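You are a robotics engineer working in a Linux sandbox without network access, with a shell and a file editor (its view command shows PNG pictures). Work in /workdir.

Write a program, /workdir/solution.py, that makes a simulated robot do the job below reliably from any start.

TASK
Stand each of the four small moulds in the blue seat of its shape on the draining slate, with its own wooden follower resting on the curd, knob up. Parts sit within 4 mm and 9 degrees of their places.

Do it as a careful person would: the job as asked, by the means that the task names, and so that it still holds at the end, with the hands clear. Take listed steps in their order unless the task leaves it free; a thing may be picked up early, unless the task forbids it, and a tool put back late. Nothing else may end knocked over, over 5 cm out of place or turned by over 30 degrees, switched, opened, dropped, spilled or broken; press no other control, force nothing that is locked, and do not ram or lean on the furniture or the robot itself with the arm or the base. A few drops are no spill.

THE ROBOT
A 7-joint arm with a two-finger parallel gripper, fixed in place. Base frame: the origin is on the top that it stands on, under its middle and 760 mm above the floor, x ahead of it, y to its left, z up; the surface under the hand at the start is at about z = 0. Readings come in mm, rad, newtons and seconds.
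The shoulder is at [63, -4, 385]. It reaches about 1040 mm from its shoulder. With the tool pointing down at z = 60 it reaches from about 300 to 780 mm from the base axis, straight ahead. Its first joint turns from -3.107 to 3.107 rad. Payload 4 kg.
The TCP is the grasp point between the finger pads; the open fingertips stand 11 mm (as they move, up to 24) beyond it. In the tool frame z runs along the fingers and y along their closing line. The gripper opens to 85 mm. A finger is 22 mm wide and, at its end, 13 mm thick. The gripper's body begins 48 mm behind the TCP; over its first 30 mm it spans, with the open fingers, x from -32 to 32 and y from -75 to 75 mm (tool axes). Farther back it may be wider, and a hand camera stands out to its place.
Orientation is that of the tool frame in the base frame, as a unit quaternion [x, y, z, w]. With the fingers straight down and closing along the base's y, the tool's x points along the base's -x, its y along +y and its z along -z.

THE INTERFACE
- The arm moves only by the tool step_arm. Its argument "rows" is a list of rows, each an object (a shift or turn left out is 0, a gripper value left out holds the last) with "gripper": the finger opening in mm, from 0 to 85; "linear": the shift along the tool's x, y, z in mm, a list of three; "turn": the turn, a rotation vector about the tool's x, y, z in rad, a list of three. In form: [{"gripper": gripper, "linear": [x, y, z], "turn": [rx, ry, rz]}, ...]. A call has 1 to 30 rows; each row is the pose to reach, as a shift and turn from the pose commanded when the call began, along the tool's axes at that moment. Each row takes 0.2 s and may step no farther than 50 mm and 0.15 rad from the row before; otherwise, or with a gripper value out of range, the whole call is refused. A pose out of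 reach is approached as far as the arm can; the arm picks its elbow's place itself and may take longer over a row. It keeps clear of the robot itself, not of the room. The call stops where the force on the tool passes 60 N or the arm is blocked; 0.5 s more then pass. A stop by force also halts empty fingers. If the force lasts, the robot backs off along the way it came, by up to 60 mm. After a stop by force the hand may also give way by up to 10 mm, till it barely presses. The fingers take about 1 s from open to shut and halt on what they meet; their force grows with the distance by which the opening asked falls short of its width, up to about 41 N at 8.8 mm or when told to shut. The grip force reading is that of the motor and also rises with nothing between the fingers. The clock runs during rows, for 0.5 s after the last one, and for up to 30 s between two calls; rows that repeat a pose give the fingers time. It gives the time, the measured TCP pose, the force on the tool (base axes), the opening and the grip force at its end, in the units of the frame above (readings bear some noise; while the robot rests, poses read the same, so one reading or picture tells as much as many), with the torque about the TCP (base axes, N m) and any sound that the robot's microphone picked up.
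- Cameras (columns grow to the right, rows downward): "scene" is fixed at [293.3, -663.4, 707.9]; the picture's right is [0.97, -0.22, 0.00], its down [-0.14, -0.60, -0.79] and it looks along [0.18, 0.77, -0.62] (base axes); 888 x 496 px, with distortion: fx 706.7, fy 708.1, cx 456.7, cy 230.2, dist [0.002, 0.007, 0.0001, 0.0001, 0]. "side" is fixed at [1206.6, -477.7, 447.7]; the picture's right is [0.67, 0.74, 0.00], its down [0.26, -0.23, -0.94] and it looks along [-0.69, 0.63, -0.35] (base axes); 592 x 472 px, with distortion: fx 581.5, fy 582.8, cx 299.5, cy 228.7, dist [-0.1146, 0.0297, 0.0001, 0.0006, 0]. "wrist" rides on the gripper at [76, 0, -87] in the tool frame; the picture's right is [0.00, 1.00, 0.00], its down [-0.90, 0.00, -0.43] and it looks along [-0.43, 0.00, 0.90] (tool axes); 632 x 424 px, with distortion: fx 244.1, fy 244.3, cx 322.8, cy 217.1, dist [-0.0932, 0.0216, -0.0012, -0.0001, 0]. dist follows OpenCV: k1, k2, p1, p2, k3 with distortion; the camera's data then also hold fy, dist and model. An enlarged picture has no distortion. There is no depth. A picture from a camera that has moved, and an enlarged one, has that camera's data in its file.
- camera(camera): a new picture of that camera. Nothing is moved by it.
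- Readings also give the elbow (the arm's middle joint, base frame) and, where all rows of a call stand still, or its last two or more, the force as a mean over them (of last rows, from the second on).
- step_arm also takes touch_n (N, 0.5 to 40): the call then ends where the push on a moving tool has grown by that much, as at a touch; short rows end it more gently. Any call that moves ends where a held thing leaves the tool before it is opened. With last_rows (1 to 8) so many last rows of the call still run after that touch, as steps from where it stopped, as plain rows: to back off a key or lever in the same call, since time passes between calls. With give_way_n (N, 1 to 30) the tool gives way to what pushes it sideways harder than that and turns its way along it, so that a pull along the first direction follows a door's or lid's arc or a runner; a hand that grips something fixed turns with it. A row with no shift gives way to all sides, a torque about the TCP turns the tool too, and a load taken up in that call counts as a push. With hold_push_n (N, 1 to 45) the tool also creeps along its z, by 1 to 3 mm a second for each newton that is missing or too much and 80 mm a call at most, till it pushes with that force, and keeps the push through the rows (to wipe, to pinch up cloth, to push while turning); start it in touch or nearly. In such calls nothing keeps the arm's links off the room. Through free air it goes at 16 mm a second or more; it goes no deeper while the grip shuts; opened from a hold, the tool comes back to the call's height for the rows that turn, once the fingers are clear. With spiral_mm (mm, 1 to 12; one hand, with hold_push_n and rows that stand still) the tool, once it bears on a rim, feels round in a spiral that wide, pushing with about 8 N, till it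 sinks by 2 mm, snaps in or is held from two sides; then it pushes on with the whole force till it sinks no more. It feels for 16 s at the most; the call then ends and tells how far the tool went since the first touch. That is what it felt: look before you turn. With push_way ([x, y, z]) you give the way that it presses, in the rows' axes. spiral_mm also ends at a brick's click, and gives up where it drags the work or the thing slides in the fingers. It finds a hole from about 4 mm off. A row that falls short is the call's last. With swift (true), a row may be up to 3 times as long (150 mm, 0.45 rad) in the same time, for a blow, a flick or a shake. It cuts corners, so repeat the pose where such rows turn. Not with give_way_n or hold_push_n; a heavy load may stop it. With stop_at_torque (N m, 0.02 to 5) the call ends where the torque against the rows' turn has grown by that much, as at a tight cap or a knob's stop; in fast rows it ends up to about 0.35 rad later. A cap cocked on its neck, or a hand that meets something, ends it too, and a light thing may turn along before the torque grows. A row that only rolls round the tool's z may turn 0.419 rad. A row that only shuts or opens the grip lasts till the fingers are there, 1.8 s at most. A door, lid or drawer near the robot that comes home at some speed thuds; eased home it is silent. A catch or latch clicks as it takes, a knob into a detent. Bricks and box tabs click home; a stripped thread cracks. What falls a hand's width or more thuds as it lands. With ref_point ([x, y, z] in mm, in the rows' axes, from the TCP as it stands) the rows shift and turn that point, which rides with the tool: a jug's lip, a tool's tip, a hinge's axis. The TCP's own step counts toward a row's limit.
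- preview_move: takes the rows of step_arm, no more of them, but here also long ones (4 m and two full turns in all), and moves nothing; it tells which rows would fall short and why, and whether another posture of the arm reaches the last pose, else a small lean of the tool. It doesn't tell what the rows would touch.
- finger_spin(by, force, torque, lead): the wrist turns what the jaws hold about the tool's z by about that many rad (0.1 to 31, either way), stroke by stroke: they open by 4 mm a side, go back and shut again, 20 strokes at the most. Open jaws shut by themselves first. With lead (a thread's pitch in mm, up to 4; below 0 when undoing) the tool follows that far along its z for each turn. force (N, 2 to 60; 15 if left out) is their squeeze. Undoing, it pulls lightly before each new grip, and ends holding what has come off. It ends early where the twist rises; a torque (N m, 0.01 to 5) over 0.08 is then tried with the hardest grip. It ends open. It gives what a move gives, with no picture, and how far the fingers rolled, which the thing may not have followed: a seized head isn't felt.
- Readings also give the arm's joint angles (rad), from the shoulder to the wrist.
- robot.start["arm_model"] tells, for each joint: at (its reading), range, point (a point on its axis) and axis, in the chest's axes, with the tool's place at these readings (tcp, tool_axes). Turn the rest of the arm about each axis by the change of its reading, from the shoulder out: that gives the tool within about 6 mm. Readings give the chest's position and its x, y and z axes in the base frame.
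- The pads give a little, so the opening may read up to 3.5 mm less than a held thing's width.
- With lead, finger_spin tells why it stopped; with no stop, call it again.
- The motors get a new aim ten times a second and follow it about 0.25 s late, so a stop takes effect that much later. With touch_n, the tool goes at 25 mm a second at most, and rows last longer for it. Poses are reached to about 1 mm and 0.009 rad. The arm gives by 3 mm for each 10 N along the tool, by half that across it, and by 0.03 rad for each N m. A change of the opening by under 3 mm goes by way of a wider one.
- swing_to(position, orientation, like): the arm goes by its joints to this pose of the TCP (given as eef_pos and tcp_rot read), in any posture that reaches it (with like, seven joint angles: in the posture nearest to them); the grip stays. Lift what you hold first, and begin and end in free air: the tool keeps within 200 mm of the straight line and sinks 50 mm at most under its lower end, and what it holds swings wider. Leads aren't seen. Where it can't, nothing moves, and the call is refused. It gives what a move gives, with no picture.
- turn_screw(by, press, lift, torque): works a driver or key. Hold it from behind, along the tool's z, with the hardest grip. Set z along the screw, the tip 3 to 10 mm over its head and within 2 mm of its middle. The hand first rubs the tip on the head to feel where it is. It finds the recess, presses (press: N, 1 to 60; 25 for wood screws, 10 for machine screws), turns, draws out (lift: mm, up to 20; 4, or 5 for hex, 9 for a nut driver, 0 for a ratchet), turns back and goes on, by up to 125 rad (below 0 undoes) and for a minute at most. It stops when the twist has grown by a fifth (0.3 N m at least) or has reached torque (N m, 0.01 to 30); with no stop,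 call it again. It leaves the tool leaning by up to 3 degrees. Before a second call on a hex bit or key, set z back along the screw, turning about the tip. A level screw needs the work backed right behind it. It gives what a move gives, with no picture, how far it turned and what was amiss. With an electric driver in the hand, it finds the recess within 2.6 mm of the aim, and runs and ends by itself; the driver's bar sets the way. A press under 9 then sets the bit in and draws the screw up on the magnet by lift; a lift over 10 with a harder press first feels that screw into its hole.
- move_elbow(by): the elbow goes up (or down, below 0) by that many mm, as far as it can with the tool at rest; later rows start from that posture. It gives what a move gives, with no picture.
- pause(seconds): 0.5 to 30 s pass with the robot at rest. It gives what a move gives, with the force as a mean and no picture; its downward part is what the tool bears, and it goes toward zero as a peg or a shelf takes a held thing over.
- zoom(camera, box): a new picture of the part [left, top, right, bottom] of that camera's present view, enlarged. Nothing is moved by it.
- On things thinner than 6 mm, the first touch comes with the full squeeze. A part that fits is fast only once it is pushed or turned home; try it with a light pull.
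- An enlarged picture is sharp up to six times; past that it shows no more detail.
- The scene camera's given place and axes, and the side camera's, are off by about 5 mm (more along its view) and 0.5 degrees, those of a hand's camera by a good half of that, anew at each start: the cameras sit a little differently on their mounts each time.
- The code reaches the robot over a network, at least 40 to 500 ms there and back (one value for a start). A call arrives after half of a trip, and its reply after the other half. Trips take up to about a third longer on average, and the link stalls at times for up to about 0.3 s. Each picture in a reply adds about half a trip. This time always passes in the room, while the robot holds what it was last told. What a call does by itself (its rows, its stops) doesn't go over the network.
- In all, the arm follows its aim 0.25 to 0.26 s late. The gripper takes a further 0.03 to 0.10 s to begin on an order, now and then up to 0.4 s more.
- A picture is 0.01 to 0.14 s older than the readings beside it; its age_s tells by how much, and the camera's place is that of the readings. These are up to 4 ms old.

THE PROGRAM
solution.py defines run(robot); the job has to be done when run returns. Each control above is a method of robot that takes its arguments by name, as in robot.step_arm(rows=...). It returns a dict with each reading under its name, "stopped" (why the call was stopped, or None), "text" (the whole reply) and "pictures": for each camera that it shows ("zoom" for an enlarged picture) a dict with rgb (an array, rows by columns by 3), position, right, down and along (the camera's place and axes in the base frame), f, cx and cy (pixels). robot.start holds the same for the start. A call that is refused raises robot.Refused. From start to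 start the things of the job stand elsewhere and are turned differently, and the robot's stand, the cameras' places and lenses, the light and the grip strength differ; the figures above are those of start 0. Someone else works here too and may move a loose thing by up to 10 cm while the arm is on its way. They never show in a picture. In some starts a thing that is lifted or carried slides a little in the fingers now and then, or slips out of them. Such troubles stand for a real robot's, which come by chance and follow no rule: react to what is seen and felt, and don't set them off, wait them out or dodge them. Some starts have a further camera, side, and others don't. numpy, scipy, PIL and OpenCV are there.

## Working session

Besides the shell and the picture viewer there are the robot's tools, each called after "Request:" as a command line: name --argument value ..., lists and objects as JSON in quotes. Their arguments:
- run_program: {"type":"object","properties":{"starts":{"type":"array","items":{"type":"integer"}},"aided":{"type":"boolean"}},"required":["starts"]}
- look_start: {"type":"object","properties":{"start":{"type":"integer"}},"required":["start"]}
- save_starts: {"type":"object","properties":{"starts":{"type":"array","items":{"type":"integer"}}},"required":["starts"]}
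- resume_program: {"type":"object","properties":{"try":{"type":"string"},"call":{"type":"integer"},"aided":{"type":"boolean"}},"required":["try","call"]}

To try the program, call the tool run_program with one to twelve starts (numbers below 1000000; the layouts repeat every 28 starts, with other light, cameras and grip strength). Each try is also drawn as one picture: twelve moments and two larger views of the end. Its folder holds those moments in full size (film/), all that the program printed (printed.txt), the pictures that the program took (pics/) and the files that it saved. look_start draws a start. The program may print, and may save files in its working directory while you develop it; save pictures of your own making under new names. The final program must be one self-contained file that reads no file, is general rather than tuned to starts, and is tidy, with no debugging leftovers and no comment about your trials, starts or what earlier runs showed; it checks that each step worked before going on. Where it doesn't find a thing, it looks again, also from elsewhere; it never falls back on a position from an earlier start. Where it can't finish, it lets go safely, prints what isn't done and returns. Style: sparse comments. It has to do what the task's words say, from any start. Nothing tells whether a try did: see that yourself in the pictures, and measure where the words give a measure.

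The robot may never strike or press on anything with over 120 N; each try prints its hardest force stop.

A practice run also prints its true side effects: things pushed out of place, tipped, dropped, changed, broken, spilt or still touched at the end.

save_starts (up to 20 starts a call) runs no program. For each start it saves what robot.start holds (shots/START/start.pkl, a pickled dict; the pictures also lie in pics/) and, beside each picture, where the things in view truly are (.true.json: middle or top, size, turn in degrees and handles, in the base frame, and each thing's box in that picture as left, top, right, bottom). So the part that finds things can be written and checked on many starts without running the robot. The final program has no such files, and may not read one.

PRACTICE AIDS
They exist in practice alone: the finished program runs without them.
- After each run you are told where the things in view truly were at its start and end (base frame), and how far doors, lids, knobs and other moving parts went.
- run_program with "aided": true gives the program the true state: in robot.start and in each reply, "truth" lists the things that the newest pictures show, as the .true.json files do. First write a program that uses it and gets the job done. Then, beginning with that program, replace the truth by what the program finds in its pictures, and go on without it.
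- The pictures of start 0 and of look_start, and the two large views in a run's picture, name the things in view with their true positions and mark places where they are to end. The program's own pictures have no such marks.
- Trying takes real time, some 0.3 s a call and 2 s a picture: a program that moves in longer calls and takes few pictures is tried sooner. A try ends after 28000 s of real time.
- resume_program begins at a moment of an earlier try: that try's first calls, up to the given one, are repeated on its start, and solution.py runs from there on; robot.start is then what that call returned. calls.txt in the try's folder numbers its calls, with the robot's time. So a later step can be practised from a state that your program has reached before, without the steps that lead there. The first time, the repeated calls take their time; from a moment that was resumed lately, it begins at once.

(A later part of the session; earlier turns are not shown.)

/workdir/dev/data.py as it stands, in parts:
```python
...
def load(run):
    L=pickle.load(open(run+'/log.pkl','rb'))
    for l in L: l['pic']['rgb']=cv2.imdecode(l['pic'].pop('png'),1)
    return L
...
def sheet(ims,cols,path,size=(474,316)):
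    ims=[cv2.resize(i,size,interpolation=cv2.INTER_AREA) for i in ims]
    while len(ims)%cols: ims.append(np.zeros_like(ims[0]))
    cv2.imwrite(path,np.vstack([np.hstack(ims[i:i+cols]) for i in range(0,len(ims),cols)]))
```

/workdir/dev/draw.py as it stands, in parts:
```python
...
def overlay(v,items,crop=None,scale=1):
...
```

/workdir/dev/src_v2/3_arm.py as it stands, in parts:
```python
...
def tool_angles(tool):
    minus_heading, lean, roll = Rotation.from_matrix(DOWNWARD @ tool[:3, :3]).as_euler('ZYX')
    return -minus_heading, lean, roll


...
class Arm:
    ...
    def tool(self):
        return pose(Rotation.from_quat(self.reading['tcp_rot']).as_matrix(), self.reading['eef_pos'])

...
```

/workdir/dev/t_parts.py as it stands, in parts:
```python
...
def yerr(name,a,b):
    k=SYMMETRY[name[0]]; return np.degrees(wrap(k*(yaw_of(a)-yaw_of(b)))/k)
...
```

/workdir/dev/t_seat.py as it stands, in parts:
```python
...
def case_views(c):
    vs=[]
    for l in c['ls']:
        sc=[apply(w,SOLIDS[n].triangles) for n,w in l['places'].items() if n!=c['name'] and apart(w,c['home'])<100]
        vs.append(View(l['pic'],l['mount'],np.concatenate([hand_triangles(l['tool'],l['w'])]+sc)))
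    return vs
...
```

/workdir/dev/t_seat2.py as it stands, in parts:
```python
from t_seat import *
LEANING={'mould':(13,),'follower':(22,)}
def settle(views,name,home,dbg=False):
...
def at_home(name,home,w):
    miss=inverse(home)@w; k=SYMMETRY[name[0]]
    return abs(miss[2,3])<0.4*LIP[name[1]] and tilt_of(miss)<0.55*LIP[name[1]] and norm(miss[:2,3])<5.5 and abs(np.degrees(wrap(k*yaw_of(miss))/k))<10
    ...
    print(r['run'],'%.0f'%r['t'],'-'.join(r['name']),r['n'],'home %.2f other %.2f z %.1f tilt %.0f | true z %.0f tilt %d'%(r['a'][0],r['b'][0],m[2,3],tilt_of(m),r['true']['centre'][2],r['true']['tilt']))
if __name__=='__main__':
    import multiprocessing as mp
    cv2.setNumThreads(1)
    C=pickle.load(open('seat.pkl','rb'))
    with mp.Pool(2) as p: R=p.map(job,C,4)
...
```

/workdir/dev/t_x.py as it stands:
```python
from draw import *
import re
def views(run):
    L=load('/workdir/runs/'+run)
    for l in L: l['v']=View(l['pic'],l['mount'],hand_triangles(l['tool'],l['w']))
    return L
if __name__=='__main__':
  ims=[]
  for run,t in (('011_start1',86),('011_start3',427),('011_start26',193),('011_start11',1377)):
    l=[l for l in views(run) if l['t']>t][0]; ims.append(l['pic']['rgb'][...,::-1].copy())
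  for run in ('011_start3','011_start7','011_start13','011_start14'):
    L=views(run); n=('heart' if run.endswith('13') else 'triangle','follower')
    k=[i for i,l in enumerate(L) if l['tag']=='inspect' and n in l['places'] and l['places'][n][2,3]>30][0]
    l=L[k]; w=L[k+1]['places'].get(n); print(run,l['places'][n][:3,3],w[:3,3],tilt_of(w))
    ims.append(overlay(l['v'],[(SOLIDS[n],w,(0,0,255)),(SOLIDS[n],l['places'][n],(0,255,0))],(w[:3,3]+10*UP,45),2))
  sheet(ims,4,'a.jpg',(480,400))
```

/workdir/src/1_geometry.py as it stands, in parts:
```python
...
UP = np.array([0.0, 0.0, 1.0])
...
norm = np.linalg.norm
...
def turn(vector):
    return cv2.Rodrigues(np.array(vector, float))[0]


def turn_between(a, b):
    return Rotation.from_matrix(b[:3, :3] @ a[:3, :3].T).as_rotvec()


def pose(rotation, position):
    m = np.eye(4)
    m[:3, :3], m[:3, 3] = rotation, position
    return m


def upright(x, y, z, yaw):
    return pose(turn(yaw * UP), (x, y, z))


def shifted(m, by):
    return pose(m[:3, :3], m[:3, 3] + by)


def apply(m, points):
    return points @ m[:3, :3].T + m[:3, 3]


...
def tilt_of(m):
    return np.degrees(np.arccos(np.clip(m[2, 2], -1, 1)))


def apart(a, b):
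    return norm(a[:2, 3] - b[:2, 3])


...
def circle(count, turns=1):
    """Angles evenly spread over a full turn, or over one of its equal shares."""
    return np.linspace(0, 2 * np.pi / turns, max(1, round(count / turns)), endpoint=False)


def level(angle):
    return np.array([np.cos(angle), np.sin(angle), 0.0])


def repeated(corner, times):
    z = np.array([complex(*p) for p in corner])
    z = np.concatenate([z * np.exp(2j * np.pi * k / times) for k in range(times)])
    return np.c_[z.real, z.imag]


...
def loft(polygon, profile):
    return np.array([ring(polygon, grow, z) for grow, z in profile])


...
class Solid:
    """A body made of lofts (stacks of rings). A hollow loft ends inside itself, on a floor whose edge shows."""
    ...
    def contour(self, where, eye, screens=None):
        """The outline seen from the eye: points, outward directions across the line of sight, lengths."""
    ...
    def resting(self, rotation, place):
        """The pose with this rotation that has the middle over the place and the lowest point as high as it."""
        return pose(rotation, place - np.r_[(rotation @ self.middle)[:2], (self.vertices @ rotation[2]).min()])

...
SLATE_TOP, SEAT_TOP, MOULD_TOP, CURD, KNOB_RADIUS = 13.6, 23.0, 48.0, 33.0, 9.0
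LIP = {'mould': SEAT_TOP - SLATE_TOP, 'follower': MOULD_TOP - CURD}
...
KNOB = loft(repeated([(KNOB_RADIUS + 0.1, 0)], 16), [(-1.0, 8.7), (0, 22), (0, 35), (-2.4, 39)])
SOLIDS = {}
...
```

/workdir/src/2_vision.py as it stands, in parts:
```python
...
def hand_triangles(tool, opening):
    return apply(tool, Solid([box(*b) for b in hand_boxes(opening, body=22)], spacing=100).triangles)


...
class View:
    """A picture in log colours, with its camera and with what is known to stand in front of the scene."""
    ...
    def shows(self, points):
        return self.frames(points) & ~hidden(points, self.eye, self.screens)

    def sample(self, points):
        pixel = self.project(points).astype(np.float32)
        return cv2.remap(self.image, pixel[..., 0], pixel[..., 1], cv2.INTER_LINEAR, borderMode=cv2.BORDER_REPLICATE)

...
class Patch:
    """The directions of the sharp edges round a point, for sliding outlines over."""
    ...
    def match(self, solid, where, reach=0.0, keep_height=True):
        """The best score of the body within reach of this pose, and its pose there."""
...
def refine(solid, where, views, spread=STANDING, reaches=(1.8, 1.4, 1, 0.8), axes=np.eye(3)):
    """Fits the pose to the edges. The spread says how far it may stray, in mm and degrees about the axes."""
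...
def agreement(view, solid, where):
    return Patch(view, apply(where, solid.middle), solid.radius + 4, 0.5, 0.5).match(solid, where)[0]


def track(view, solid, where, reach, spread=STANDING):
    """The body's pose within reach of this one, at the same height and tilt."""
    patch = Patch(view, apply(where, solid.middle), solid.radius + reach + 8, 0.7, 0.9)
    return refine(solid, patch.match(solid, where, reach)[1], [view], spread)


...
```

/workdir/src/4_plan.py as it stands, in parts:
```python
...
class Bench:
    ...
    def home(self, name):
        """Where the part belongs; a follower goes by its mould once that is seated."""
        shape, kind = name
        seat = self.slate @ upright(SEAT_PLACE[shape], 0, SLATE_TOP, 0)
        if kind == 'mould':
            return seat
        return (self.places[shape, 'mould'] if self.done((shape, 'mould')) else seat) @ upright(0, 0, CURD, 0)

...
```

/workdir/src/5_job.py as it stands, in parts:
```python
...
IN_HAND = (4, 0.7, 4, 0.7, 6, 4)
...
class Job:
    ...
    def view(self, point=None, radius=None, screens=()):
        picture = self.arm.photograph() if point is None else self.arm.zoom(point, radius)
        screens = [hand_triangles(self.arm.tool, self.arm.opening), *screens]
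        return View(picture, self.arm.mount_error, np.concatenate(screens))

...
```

View /workdir/dev/a.jpg

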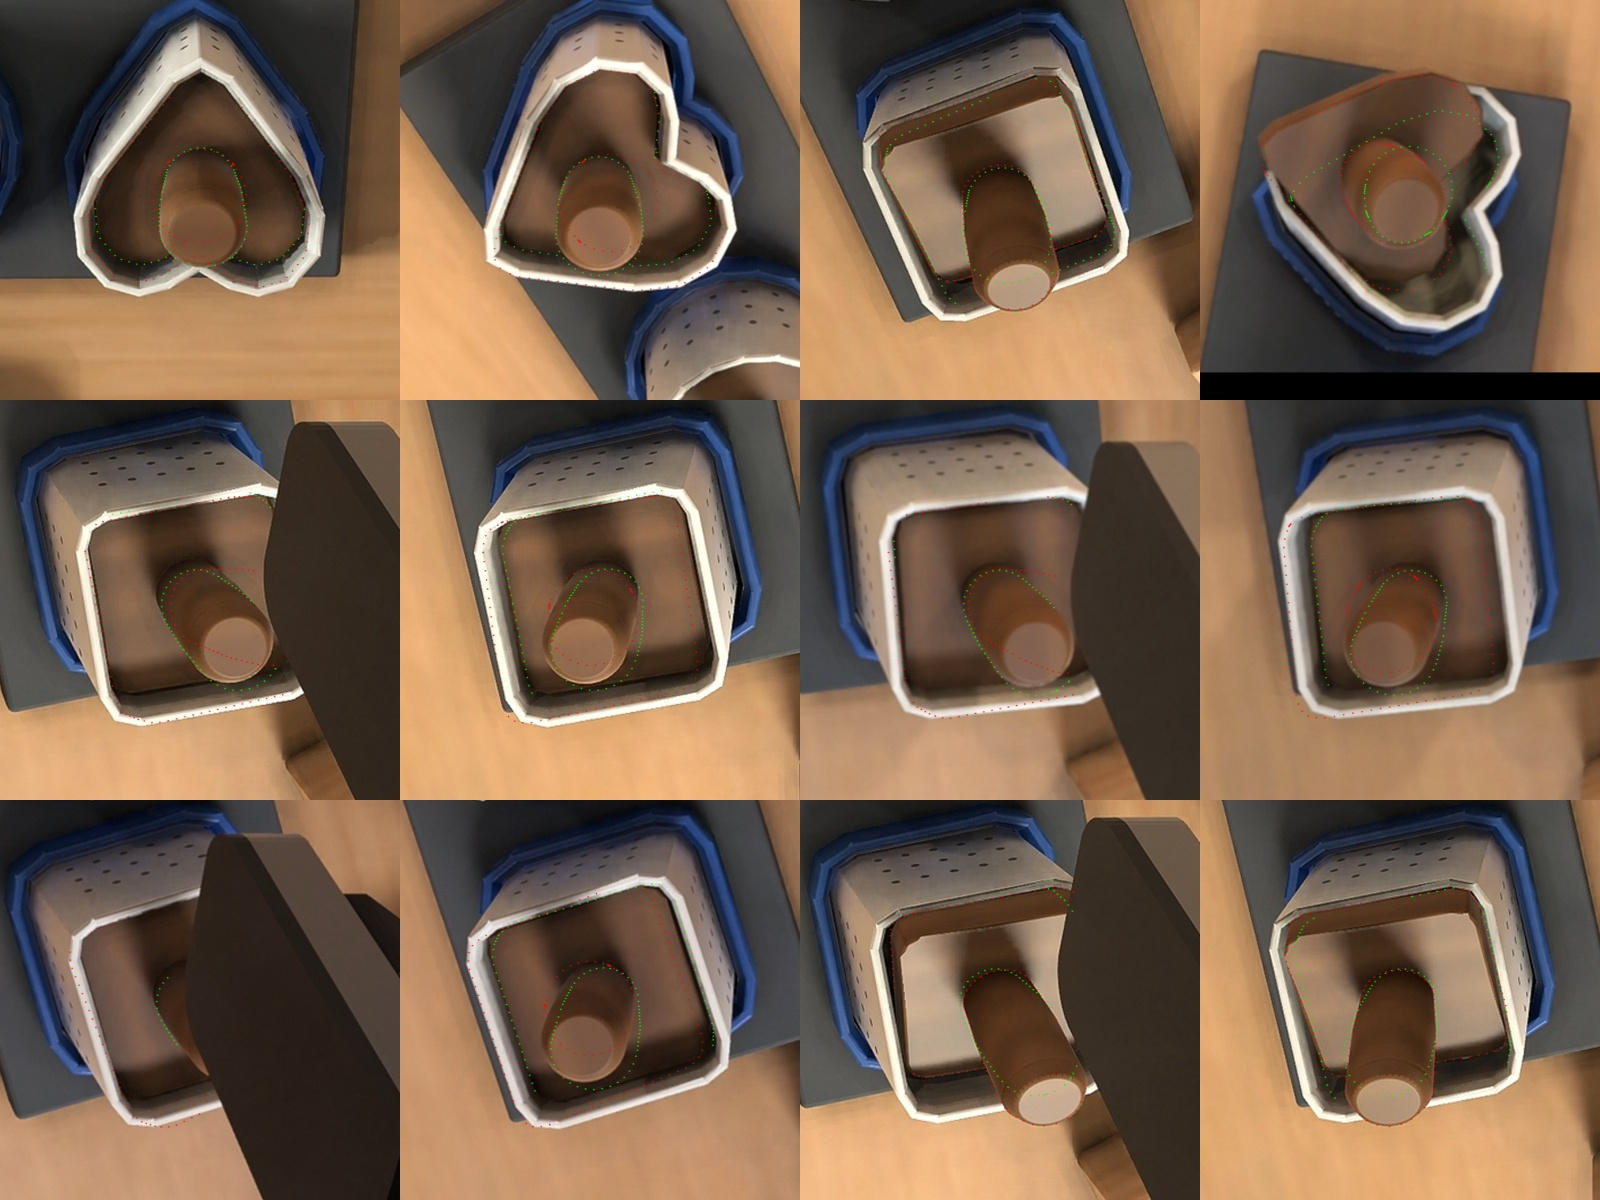

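```bash
cd /workdir/dev && cat > t_seat4.py <<'E'
from t_seat2 import *
KN=Solid([KNOB],spacing=1.0); TOP=Solid([loft(repeated([(KNOB_RADIUS-2.3,0)],16),[(0,38.9),(0,39)])],spacing=1.0)
def one(view,name,home):
    solid,lip=SOLIDS[name],LIP[name[1]]
    foot=apply(home,solid.middle*(1,1,0))
    starts=[home]+[solid.resting(turn(np.radians(t)*level(way))@home[:3,:3],foot) for way in circle(8) for t in LEANING[name[1]]]
    coarse,fine=(Patch(view,apply(home,solid.middle),solid.radius+25,s,k) for s,k in ((0.7,0.9),(0.5,0.5)))
    fits=[]
    for k,w in enumerate(starts):
        w=coarse.match(solid,w,4 if k==0 else 9)[1]
        w=refine(solid,w,[view],(10,10,3,3,3,10) if k==0 else (10,10,3,6,6,10),(3,2.2,1.6,1.2,0.9) if k else (1.8,1.4,1,0.8))
        sc=[fine.match(solid,w,1.1)[0]]+([fine.match(KN,w,1.6)[0],fine.match(TOP,w,2.6)[0]] if name[1]=='follower' else [0,0])
        fits.append((np.array(sc),at_home(name,home,w),tilt_of(w)>0.8*lip))
    return fits,view.shows(apply(home,solid.vertices[-16:])).mean()
def job(c):
    for l in c['ls']: l['pic']['rgb']=cv2.imdecode(l['pic']['png'],1)
    F=[one(v,c['name'],c['home']) for v in case_views(c)]
    for l in c['ls']: l['pic'].pop('rgb',None)
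    return dict(run=c['run'],t=c['t'],name=c['name'],ok=c['ok'],F=F,true=c['true'])
if __name__=='__main__':
    import multiprocessing as mp
    cv2.setNumThreads(1)
    C=pickle.load(open('seat.pkl','rb'))
    with mp.Pool(2) as p: R=p.map(job,C,4)
    pickle.dump(R,open('seat_r4.pkl','wb'))
E
OMP_NUM_THREADS=1 OPENBLAS_NUM_THREADS=1 python3 t_seat4.py; cat > t_seat5.py <<'E'
import pickle,numpy as np
R=pickle.load(open('seat_r4.pkl','rb'))
for kind,W in (('mould',(1,0,0)),('follower',(1,0,0)),('follower',(0,1,0)),('follower',(0,0,1)),('follower',(.5,.5,0)),('follower',(.5,0,.5)),('follower',(.34,.33,.33))):
    rows=[]
    for r in R:
        if r['name'][1]!=kind: continue
        for F,seen in r['F']:
            if seen<0.9: continue
            a=max([f[0]@W for f in F if f[1]],default=0); b=max([f[0]@W for f in F if f[2]],default=0)
            rows.append((r['ok'],a,a-b,len(r['F'])))
    A=np.array(rows); P=A[A[:,0]==1]; N=A[A[:,0]==0]
    print(kind,W,len(P),len(N),'pos',np.percentile(P[:,1],[0,1,5,50]).round(2),'margin',np.percentile(P[:,2],[0,1,5,50]).round(2))
    print('     neg',[(float(round(a,2)),float(round(m,2))) for _,a,m,n in sorted(N.tolist(),key=lambda x:-min(x[1]-0.6,x[2]))[:7]])
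E
python3 t_seat5.py
```

```text
mould (1, 0, 0) 70 58 pos [0.72 0.72 0.77 0.84] margin [-0.   -0.    0.04  0.08]
     neg [(0.5, -0.04), (0.74, -0.11), (0.79, -0.12), (0.64, -0.13), (0.66, -0.13), (0.72, -0.14), (0.7, -0.14)]
follower (1, 0, 0) 232 27 pos [0.   0.46 0.6  0.73] margin [-0.71 -0.26 -0.06  0.05]
     neg [(0.59, -0.1), (0.48, -0.18), (0.51, -0.19), (0.48, -0.22), (0.4, -0.28), (0.51, -0.29), (0.33, -0.3)]
follower (0, 1, 0) 232 27 pos [0.   0.47 0.5  0.63] margin [-0.47 -0.03  0.02  0.15]
     neg [(0.58, -0.07), (0.49, -0.19), (0.43, -0.26), (0.33, -0.03), (0.31, -0.25), (0.28, -0.2), (0.28, -0.26)]
follower (0, 0, 1) 232 27 pos [0.   0.36 0.48 0.63] margin [-0.45 -0.03  0.1   0.26]
     neg [(0.47, -0.1), (0.63, -0.19), (0.31, 0.01), (0.29, -0.29), (0.27, -0.31), (0.36, -0.35), (0.22, -0.25)]
follower (0.5, 0.5, 0) 232 27 pos [0.   0.54 0.58 0.67] margin [-0.59 -0.08  0.01  0.1 ]
     neg [(0.53, -0.13), (0.51, -0.18), (0.5, -0.19), (0.38, -0.24), (0.32, -0.27), (0.46, -0.31), (0.36, -0.33)]
follower (0.5, 0, 0.5) 232 27 pos [0.   0.5  0.59 0.67] margin [-0.56 -0.02  0.06  0.16]
     neg [(0.42, -0.26), (0.32, -0.26), (0.44, -0.33), (0.42, -0.34), (0.27, -0.35), (0.37, -0.36), (0.35, -0.36)]
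follower (0.34, 0.33, 0.33) 232 27 pos [0.   0.5  0.57 0.66] margin [-0.5  -0.02  0.05  0.17]
     neg [(0.47, -0.2), (0.31, -0.24), (0.41, -0.3), (0.42, -0.31), (0.28, -0.32), (0.33, -0.33), (0.42, -0.34)]
```

```bash
cd /workdir/dev && cat > t_seat5.py <<'E'
import pickle,numpy as np
R=pickle.load(open('seat_r4.pkl','rb'))
for kind,W in (('mould',(1,0,0)),('follower',(.5,0,.5))):
    rows=[]
    for r in R:
        if r['name'][1]!=kind: continue
        ab=[(max([f[0]@W for f in F if f[1]],default=0),max([f[0]@W for f in F if f[2]],default=0),F[0][0]@W,seen) for F,seen in r['F']]
        rows.append((r['ok'],np.array(ab),r))
    for ok in (True,False):
        X=[x for x in rows if x[0]==ok]
        X.sort(key=lambda x:min((x[1][:,0]).mean()-(0.6 if kind=='mould' else 0.45),(x[1][:,0]-x[1][:,1]).mean()+0.05),reverse=not ok)
        print(kind,ok)
        for _,ab,r in X[:7]: print('  ',r['run'],'%.0f'%r['t'],r['name'][0],ab.round(2).tolist(),r['true']['centre'][2],r['true']['tilt'])
E
python3 t_seat5.py
```

```text
mould True
   014_start6 360 square [[0.66, 0.71, 0.66, 0.75], [0.77, 0.71, 0.77, 0.75]] 38.0 0
   013_start18 162 round [[0.72, 0.71, 0.72, 1.0]] 38.0 0
   014_start20 423 round [[0.83, 0.78, 0.83, 0.62], [0.82, 0.83, 0.82, 0.62]] 38.0 0
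   013_start15 283 triangle [[0.91, 0.88, 0.91, 0.88], [0.83, 0.81, 0.83, 0.62]] 38.0 0
   013_start3 410 square [[0.59, 0.6, 0.59, 0.44], [0.88, 0.8, 0.88, 0.69]] 38.0 0
   014_start14 525 heart [[0.63, 0.59, 0.63, 0.44], [0.73, 0.62, 0.73, 0.5]] 38.0 0
   013_start1 298 round [[0.81, 0.73, 0.81, 0.44], [0.84, 0.86, 0.84, 0.5]] 38.0 0
mould False
   014_start9 507 triangle [[0.83, 0.84, 0.83, 0.75], [0.68, 0.89, 0.68, 0.88]] 43.0 14
   014_start9 162 triangle [[0.79, 0.91, 0.79, 1.0]] 43.0 15
   014_start14 154 triangle [[0.64, 0.77, 0.64, 1.0]] 46.0 0
   014_start9 507 heart [[0.77, 0.92, 0.77, 0.56], [0.76, 0.88, 0.76, 0.69]] 44.0 12
   014_start9 253 heart [[0.77, 0.91, 0.77, 1.0]] 45.0 13
   014_start6 197 heart [[0.73, 0.88, 0.73, 1.0]] 45.0 13
   014_start13 822 square [[0.54, 0.75, 0.54, 1.0], [0.66, 0.79, 0.66, 1.0], [0.72, 0.87, 0.72, 1.0]] 43.0 13
follower True
   013_start15 283 round [[0.61, 0.44, 0.61, 1.0], [0.0, 0.49, 0.67, 1.0]] 67.0 0
   014_start13 1598 triangle [[0.64, 0.47, 0.64, 1.0], [0.0, 0.56, 0.6, 1.0]] 67.0 0
   013_start3 410 square [[0.09, 0.22, 0.09, 0.0], [0.6, 0.59, 0.6, 1.0]] 67.0 0
   014_start13 614 triangle [[0.55, 0.54, 0.55, 1.0]] 67.0 0
   013_start8 241 triangle [[0.52, 0.44, 0.52, 1.0]] 67.0 0
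   013_start26 304 triangle [[0.59, 0.56, 0.59, 1.0]] 67.0 0
   013_start18 890 triangle [[0.66, 0.55, 0.66, 1.0], [0.5, 0.54, 0.5, 1.0]] 67.0 0
follower False
   014_start14 519 heart [[0.42, 0.68, 0.42, 1.0]] 77.0 27
   014_start7 374 triangle [[0.19, 0.46, 0.19, 1.0]] 82.0 0
   014_start14 399 triangle [[0.17, 0.4, 0.17, 1.0]] 82.0 0
   014_start6 303 square [[0.42, 0.75, 0.42, 1.0]] 73.0 22
   014_start14 407 triangle [[0.19, 0.35, 0.19, 1.0], [0.11, 0.36, 0.11, 1.0], [0.1, 0.48, 0.1, 1.0]] 82.0 0
   014_start14 534 heart [[0.32, 0.58, 0.32, 1.0], [0.18, 0.69, 0.18, 1.0], [0.44, 0.77, 0.44, 1.0]] 77.0 27
   014_start20 325 square [[0.13, 0.36, 0.13, 1.0], [0.12, 0.31, 0.12, 1.0], [0.12, 0.46, 0.12, 1.0]] 82.0 0
```

```bash
cd /workdir/dev && cat > t_hold.py <<'E'
from t_seat import *
if __name__=='__main__':
    C=[];H=[]
    for d in sorted(glob.glob('/workdir/runs/01[134]_start*')):
        L=pickle.load(open(d+'/log.pkl','rb'))
        for i,l in enumerate(L):
            if l['tag']=='measure_hold' and l['held'][1]=='follower':
                C.append(dict(run=d[14:],l={k:l[k] for k in ('t','pic','tool','w','mount','held','in_hand','places','args')},true=l['T'].get(' '.join(l['held']))))
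            if l['tag']=='measure_home' and l['held'][1]=='follower':
                H.append(dict(run=d[14:],l={k:l[k] for k in ('t','pic','tool','w','mount','held','in_hand','places','args','slate')},true=l['T'].get(l['held'][0]+' mould')))
    pickle.dump((C,H),open('hold.pkl','wb')); print(len(C),len(H))
E
python3 t_hold.py; cat > t_hold2.py <<'E'
from t_seat import *
TOP=Solid([loft(repeated([(KNOB_RADIUS-2.3,0)],16),[(0,38.9),(0,39)])],spacing=1.0)
def getview(l,extra=()):
    p=dict(l['pic']); p['rgb']=cv2.imdecode(p['png'],1)
    return View(p,l['mount'],np.concatenate([hand_triangles(l['tool'],l['w']),*extra]))
def old(view,solid,tool,in_hand,reach):
    centre = apply(tool @ in_hand, solid.middle)
    patch = Patch(view, centre, 51 + reach, 0.6, 0.8)
    tries = []
    for swing, sunk in product(np.radians(np.arange(-4, 5)) * reach, (-3, 0, 3, 6, 10)):
        where = shifted(tool @ pose(turn((0, swing, 0)), (0, 0, 0)) @ in_hand, -sunk * UP)
        score, moved = patch.match(solid, where, reach, keep_height=False)
        tries.append((score - 0.25 * abs(swing) - 0.004 * (abs(sunk) + norm((moved - where)[:3, 3])), moved))
    fits = [refine(solid, where, [view], IN_HAND, axes=tool[:3, :3])
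            for where in (tool @ in_hand, *(where for _, where in sorted(tries, key=first)[-3:]))]
    scores = [agreement(view, solid, where) for where in fits]
    best = np.argmax(scores + np.array([0.03, 0, 0, 0]))
    return scores[best],fits[best]
def evalu(c,fn):
    l=c['l']; v=getview(l); name=l['held']; reach=round(l['args'][1]-41)
    s,w=fn(v,SOLIDS[name],l['tool'],l['in_hand'],reach)
    e=apply(w,SOLIDS[name].middle)-c['true']['centre']
    return dict(run=c['run'],t=l['t'],name=name[0],s=s,w=w,e=e,tilt=tilt_of(w),true=c['true']['tilt'],prior=tilt_of(l['tool']@l['in_hand']),lean=np.degrees(tool_angles(l['tool'])[1]))
def report(R,n=12):
    d=np.array([abs(r['tilt']-r['true']) for r in R]); E=np.array([r['e'] for r in R if r['name']!='triangle'])
    print('tilt err',np.percentile(d,[50,90,97]).round(1),'>4:',(d>4).sum(),'of',len(d),'xy',np.percentile(norm(E[:,:2],axis=1),[50,90,97]).round(1),'z',np.percentile(E[:,2],[3,50,97]).round(1))
    for r in sorted(R,key=lambda r:-abs(r['tilt']-r['true']))[:n]: print('  ',r['run'],'%.0f'%r['t'],r['name'],'s %.2f tilt %.0f true %d prior %.0f lean %.0f'%(r['s'],r['tilt'],r['true'],r['prior'],r['lean']),r['e'].round(1))
def j0(c): return evalu(c,old)
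if __name__=='__main__':
    import multiprocessing as mp
    cv2.setNumThreads(1)
    C,H=pickle.load(open('hold.pkl','rb'))
    with mp.Pool(2) as p: R=p.map(j0,C,4)
    report(R)
    ims=[]
    for r,c in sorted(zip(R,C),key=lambda x:-abs(x[0]['tilt']-x[0]['true']))[:8]:
        l=c['l']; S=SOLIDS[l['held']]; w0=l['tool']@l['in_hand']
        ims.append(overlay(getview(l),[(S,w0,(0,255,0)),(S,r['w'],(0,0,255))],(apply(w0,S.middle),42),2))
    sheet(ims,4,'a.jpg',(400,400))
E
OMP_NUM_THREADS=1 OPENBLAS_NUM_THREADS=1 python3 t_hold2.py
```

```text
Traceback (most recent call last):
  File "/workdir/dev/t_hold.py", line 8, in <module>
    C.append(dict(run=d[14:],l={k:l[k] for k in ('t','pic','tool','w','mount','held','in_hand','places','args')},true=l['T'].get(' '.join(l['held']))))
                                  ~^^^
KeyError: 'args'
Traceback (most recent call last):
  File "/workdir/dev/t_hold2.py", line 32, in <module>
    C,H=pickle.load(open('hold.pkl','rb'))
                    ~~~~^^^^^^^^^^^^^^^^^
FileNotFoundError: [Errno 2] No such file or directory: 'hold.pkl'
```

View /workdir/dev/a.jpg

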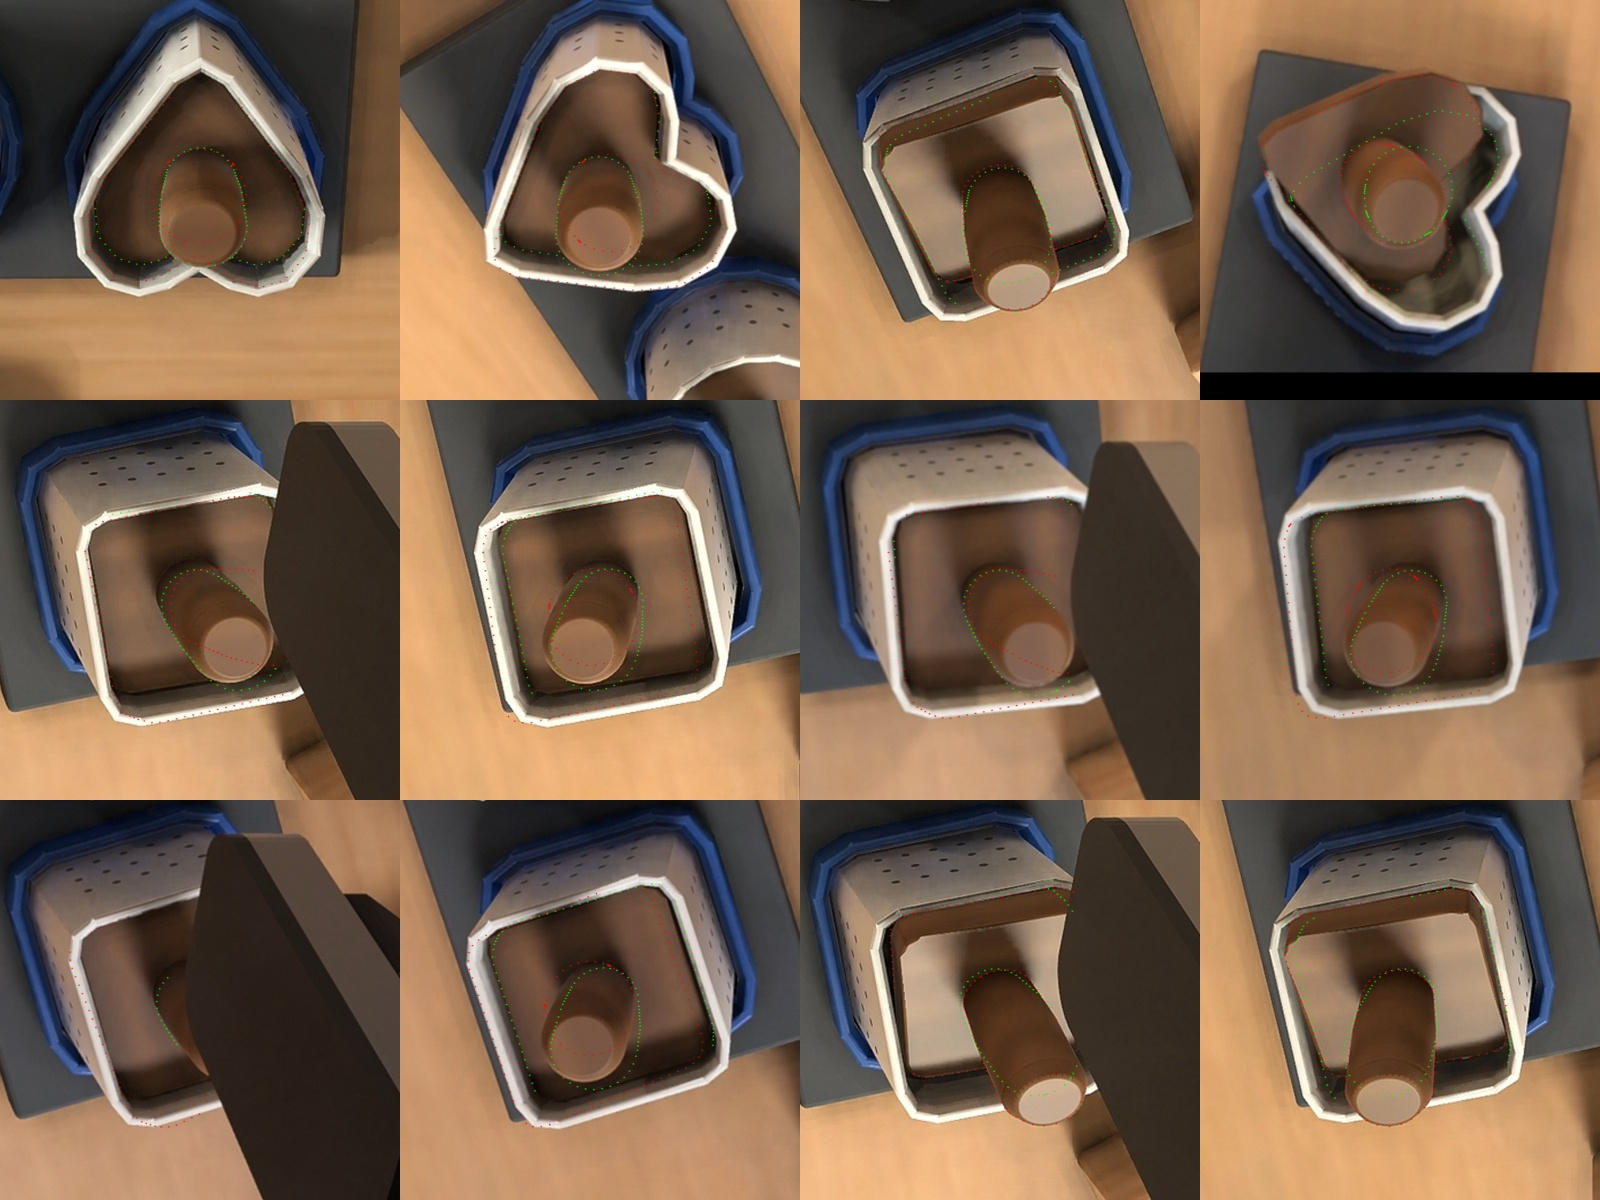

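```bash
cd /workdir/dev && sed -i "s/{k:l\[k\] for k in/{k:l.get(k,(0,45)) for k in/" t_hold.py && python3 t_hold.py && OMP_NUM_THREADS=1 OPENBLAS_NUM_THREADS=1 python3 t_hold2.py
```

```text
199 180
tilt err [ 0.6  4.4 10.3] >4: 21 of 199 xy [1.2 2.2 4.2] z [-1.3  1.   5.9]
   014_start6 268 triangle s 0.52 tilt 16 true 1 prior 1 lean 11 [1.9 6.8 2.1]
   013_start1 276 heart s 0.49 tilt 15 true 1 prior 0 lean 12 [3.8 2.6 5.5]
   014_start9 295 round s 0.57 tilt 15 true 2 prior 2 lean 21 [ 3.4 -0.3  1.5]
   014_start14 330 round s 0.53 tilt 13 true 1 prior 1 lean 11 [ 4.4 -1.2  2.6]
   014_start13 1303 square s 0.49 tilt 1 true 12 prior 0 lean -0 [-1.2  0.3  4.1]
   014_start9 749 triangle s 0.53 tilt 12 true 1 prior 1 lean 12 [-0.9  7.6  2.3]
   014_start14 447 triangle s 0.60 tilt 10 true 0 prior 0 lean 12 [-1.2  5.9  0.1]
   014_start14 477 round s 0.52 tilt 10 true 0 prior 0 lean 12 [ 4.9 -0.6  5.3]
   014_start13 1310 square s 0.58 tilt 2 true 11 prior 0 lean -0 [-1.6  1.2  1.8]
   013_start11 469 heart s 0.58 tilt 9 true 0 prior 0 lean 23 [ 0.8 -2.8  1.7]
   013_start26 269 round s 0.47 tilt 10 true 1 prior 1 lean 11 [4.3 1.5 2.1]
   014_start13 1402 square s 0.49 tilt 4 true 11 prior 2 lean 6 [0.3 1.1 2.2]
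```

View /workdir/dev/a.jpg

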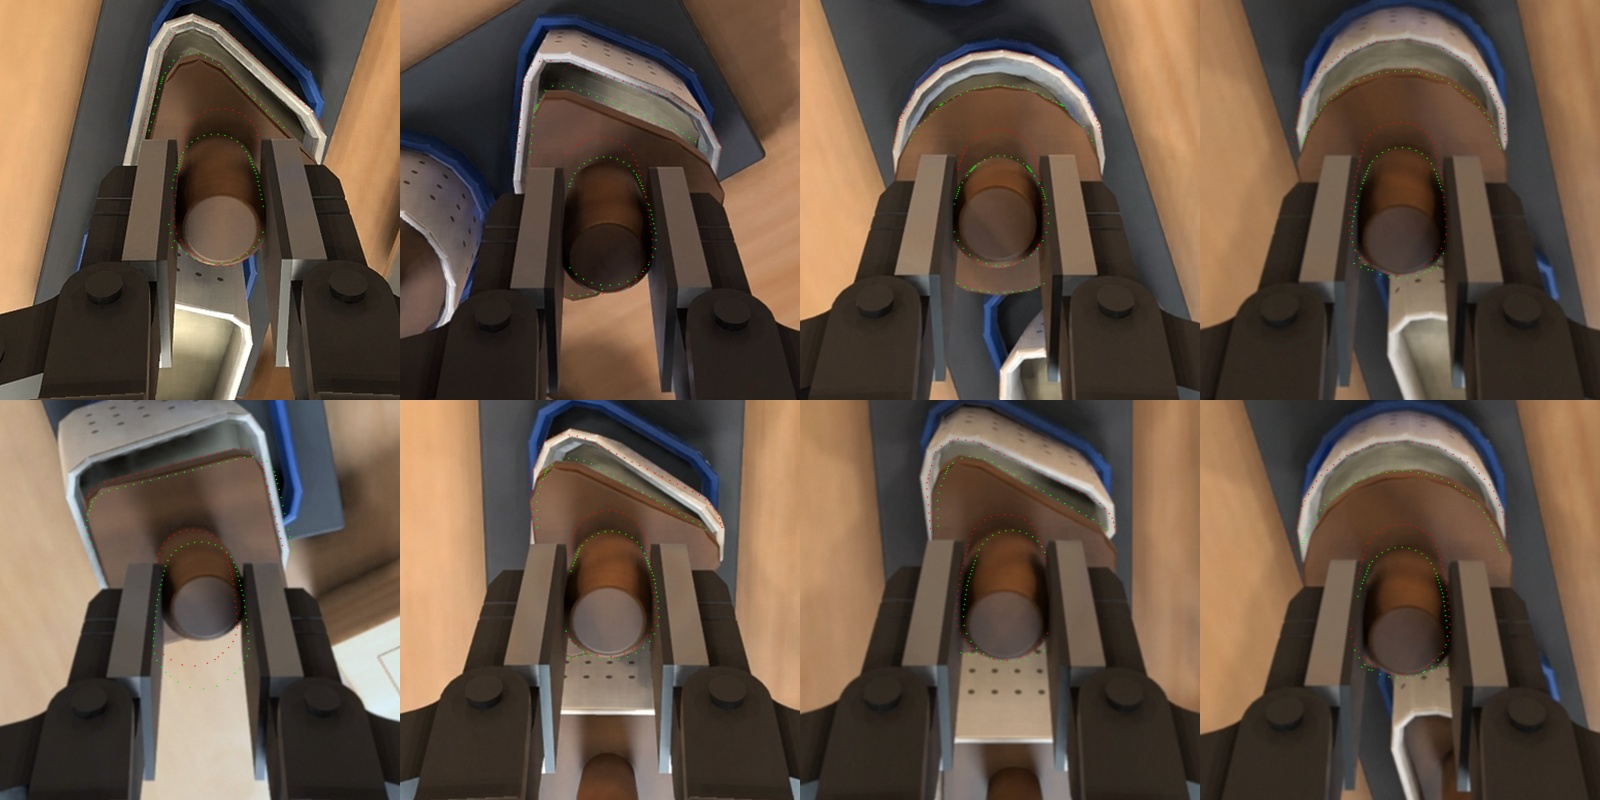

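```bash
cd /workdir/dev && cat > t_hold3.py <<'E'
from t_hold2 import *
def brown_share(view,solid,where):
    points,across,lengths=solid.contour(where,view.eye,view.screens)
    if len(points)<5: return 0
    c=view.sample((points-1.5*across)[None])[0]
    return np.average(np.clip((c[:,0]-c[:,1]-LO)/SPAN,0,1),weights=lengths)
LO,SPAN=0.08,0.1
def mk(wt,top,nt,pen):
  def f(view,solid,tool,in_hand,reach):
    centre = apply(tool @ in_hand, solid.middle)
    patch = Patch(view, centre, 51 + reach, 0.6, 0.8); fine=Patch(view,centre,55+reach,0.5,0.5)
    tries = []
    for swing, sunk in product(np.radians(np.arange(-4, 5)) * reach, (-3, 0, 3, 6, 10)):
        where = shifted(tool @ pose(turn((0, swing, 0)), (0, 0, 0)) @ in_hand, -sunk * UP)
        score, moved = patch.match(solid, where, reach, keep_height=False)
        tries.append((score +wt*brown_share(view,solid,moved)+top*patch.match(TOP,moved,1.3)[0]- 0.25 * abs(swing) - 0.004 * (abs(sunk) + norm((moved - where)[:3, 3])), moved))
    fits = [refine(solid, where, [view], IN_HAND, axes=tool[:3, :3])
            for where in (tool @ in_hand, *(where for _, where in sorted(tries, key=first)[-nt:]))]
    scores = [fine.match(solid, w)[0]+wt*brown_share(view,solid,w)+top*fine.match(TOP,w,1.1)[0]-pen*norm(turn_between(w,tool@in_hand)) for w in fits]
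    best = np.argmax(scores + 0.03*np.eye(nt+1)[0])
    return agreement(view,solid,fits[best]),fits[best]
  return f
V=[mk(0.5,0,3,0),mk(0.5,0.3,3,0),mk(0.5,0.3,3,0.25),mk(0,0,3,0.4)]
def j1(c): return [evalu(c,f) for f in V]
if __name__=='__main__':
    import multiprocessing as mp
    cv2.setNumThreads(1)
    C,H=pickle.load(open('hold.pkl','rb'))
    with mp.Pool(2) as p: R=p.map(j1,C,4)
    for k in range(len(V)): report([r[k] for r in R],6)
    R=[r[1] for r in R]; ims=[]
    for r,c in sorted(zip(R,C),key=lambda x:-abs(x[0]['tilt']-x[0]['true']))[:8]:
        l=c['l']; S=SOLIDS[l['held']]; w0=l['tool']@l['in_hand']
        ims.append(overlay(getview(l),[(S,w0,(0,255,0)),(S,r['w'],(0,0,255))],(apply(w0,S.middle),42),2))
    sheet(ims,4,'a.jpg',(400,400))
E
OMP_NUM_THREADS=1 OPENBLAS_NUM_THREADS=1 python3 t_hold3.py
```

```text
tilt err [0.6 3.2 5.8] >4: 12 of 199 xy [1.1 1.9 2.4] z [-1.4  0.8  5.1]
   014_start13 1303 square s 0.51 tilt 2 true 12 prior 0 lean -0 [-1.5  0.5  2.3]
   014_start13 1399 square s 0.45 tilt 2 true 11 prior 1 lean 13 [-1.9 -0.  -0.7]
   014_start13 797 square s 0.44 tilt 1 true 9 prior 1 lean 13 [-2.3  1.1  3.5]
   014_start13 1402 square s 0.49 tilt 3 true 11 prior 2 lean 6 [0.  0.9 1.4]
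   014_start13 1489 square s 0.42 tilt 0 true 8 prior 0 lean 8 [-0.4  1.3  1.8]
   013_start11 477 heart s 0.47 tilt 9 true 16 prior 0 lean 14 [-1.6  0.3  1.8]
tilt err [0.5 2.8 5.4] >4: 9 of 199 xy [1.1 1.8 2.2] z [-1.8  0.7  3.6]
   014_start13 1399 square s 0.45 tilt 2 true 11 prior 1 lean 13 [-1.9 -0.  -0.7]
   014_start13 1402 square s 0.48 tilt 4 true 11 prior 2 lean 6 [-0.6  1.  -0.8]
   014_start13 1573 square s 0.48 tilt 3 true 9 prior 1 lean 13 [ 1.6 -0.7  7.3]
   014_start13 1489 square s 0.44 tilt 2 true 8 prior 0 lean 8 [-0.9  1.5  0.3]
   014_start13 1310 square s 0.59 tilt 5 true 11 prior 0 lean -0 [-3.   1.2 -4. ]
   014_start9 918 triangle s 0.43 tilt 0 true 6 prior 1 lean 17 [-4.1  7.2 -2.1]
tilt err [0.5 2.8 5.6] >4: 9 of 199 xy [1.1 1.8 2.2] z [-1.4  0.7  4.1]
   014_start13 1399 square s 0.45 tilt 2 true 11 prior 1 lean 13 [-1.9 -0.  -0.7]
   014_start13 1489 square s 0.42 tilt 0 true 8 prior 0 lean 8 [-0.4  1.3  1.8]
   014_start13 1402 square s 0.48 tilt 4 true 11 prior 2 lean 6 [-0.6  1.  -0.8]
   014_start13 1573 square s 0.48 tilt 3 true 9 prior 1 lean 13 [ 1.6 -0.7  7.3]
   014_start9 909 triangle s 0.40 tilt 12 true 18 prior 0 lean 2 [-5.2  7.8 -1.8]
   014_start13 1310 square s 0.59 tilt 5 true 11 prior 0 lean -0 [-3.   1.2 -4. ]
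tilt err [0.6 3.4 7.6] >4: 14 of 199 xy [1.1 1.8 2.2] z [-1.1  0.8  6.1]
   014_start13 1303 square s 0.49 tilt 1 true 12 prior 0 lean -0 [-1.2  0.3  4.1]
   014_start14 447 triangle s 0.60 tilt 10 true 0 prior 0 lean 12 [-1.2  5.9  0.1]
   014_start13 1402 square s 0.48 tilt 1 true 11 prior 2 lean 6 [-0.3  1.1  2.6]
   014_start13 1399 square s 0.45 tilt 1 true 11 prior 1 lean 13 [ 1.5 -0.9  7.9]
   014_start13 1310 square s 0.58 tilt 2 true 11 prior 0 lean -0 [-1.6  1.2  1.8]
   014_start13 797 square s 0.44 tilt 1 true 9 prior 1 lean 13 [-2.3  1.1  3.5]
```

```bash
cd /workdir/dev && cat > t_hold4.py <<'E'
from t_hold2 import *
def j(c):
    l=c['l']; m=(l['held'][0],'mould'); S=SOLIDS[m]
    if m not in l['places'] or c['true']['tilt']>1 or c['true']['centre'][2]>39: return None
    held=apply(l['tool']@l['in_hand'],SOLIDS[l['held']].triangles)
    v=getview(l,[held]); w0=l['places'][m]
    out=[w0,track(v,S,w0,5),track(v,S,w0,2.5),refine(S,w0,[v]),refine(S,w0,[v],(0.5,0.5,0.05,0.02,0.02,1))]
    T=c['true']
    return [(norm((apply(w,S.middle)-T['centre'])[:2]) if m[0]!='triangle' else np.nan,apart(w,w0),agreement(v,S,w),abs(yerr(m,w,upright(0,0,0,np.radians(T['yaw'])))) if m[0]!='round' else 0) for w in out]
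if __name__=='__main__':
    C,H=pickle.load(open('hold.pkl','rb'))
    R=np.array([r for r in map(j,H) if r]); print(R.shape)
    for k in range(5): print(k,'err',np.nanpercentile(R[:,k,0],[50,90,97,100]).round(1),'moved',np.percentile(R[:,k,1],[50,90,97,100]).round(1),'score',np.percentile(R[:,k,2],[0,3,10,50]).round(2),'yaw',np.percentile(R[:,k,3],[50,90,100]).round(1))
E
OMP_NUM_THREADS=1 python3 t_hold4.py
```

```text
(142, 5, 4)
0 err [1.2 2.  2.3 3.2] moved [0. 0. 0. 0.] score [0.17 0.28 0.39 0.68] yaw [0.2 0.7 5.4]
1 err [1.2 1.8 2.2 4.4] moved [0.6 1.4 2.8 3.8] score [0.1  0.3  0.44 0.78] yaw [0.2 0.7 3.7]
2 err [1.2 1.8 2.1 3.2] moved [0.6 1.4 2.3 3.4] score [0.1  0.3  0.44 0.78] yaw [0.2 0.7 3.7]
3 err [1.3 1.8 1.9 2.8] moved [0.5 1.1 1.2 1.6] score [0.15 0.29 0.42 0.77] yaw [0.2 0.7 3.1]
4 err [1.3 1.8 1.9 2.9] moved [0.5 1.  1.1 1.5] score [0.15 0.29 0.42 0.77] yaw [0.2 0.6 4.4]
```

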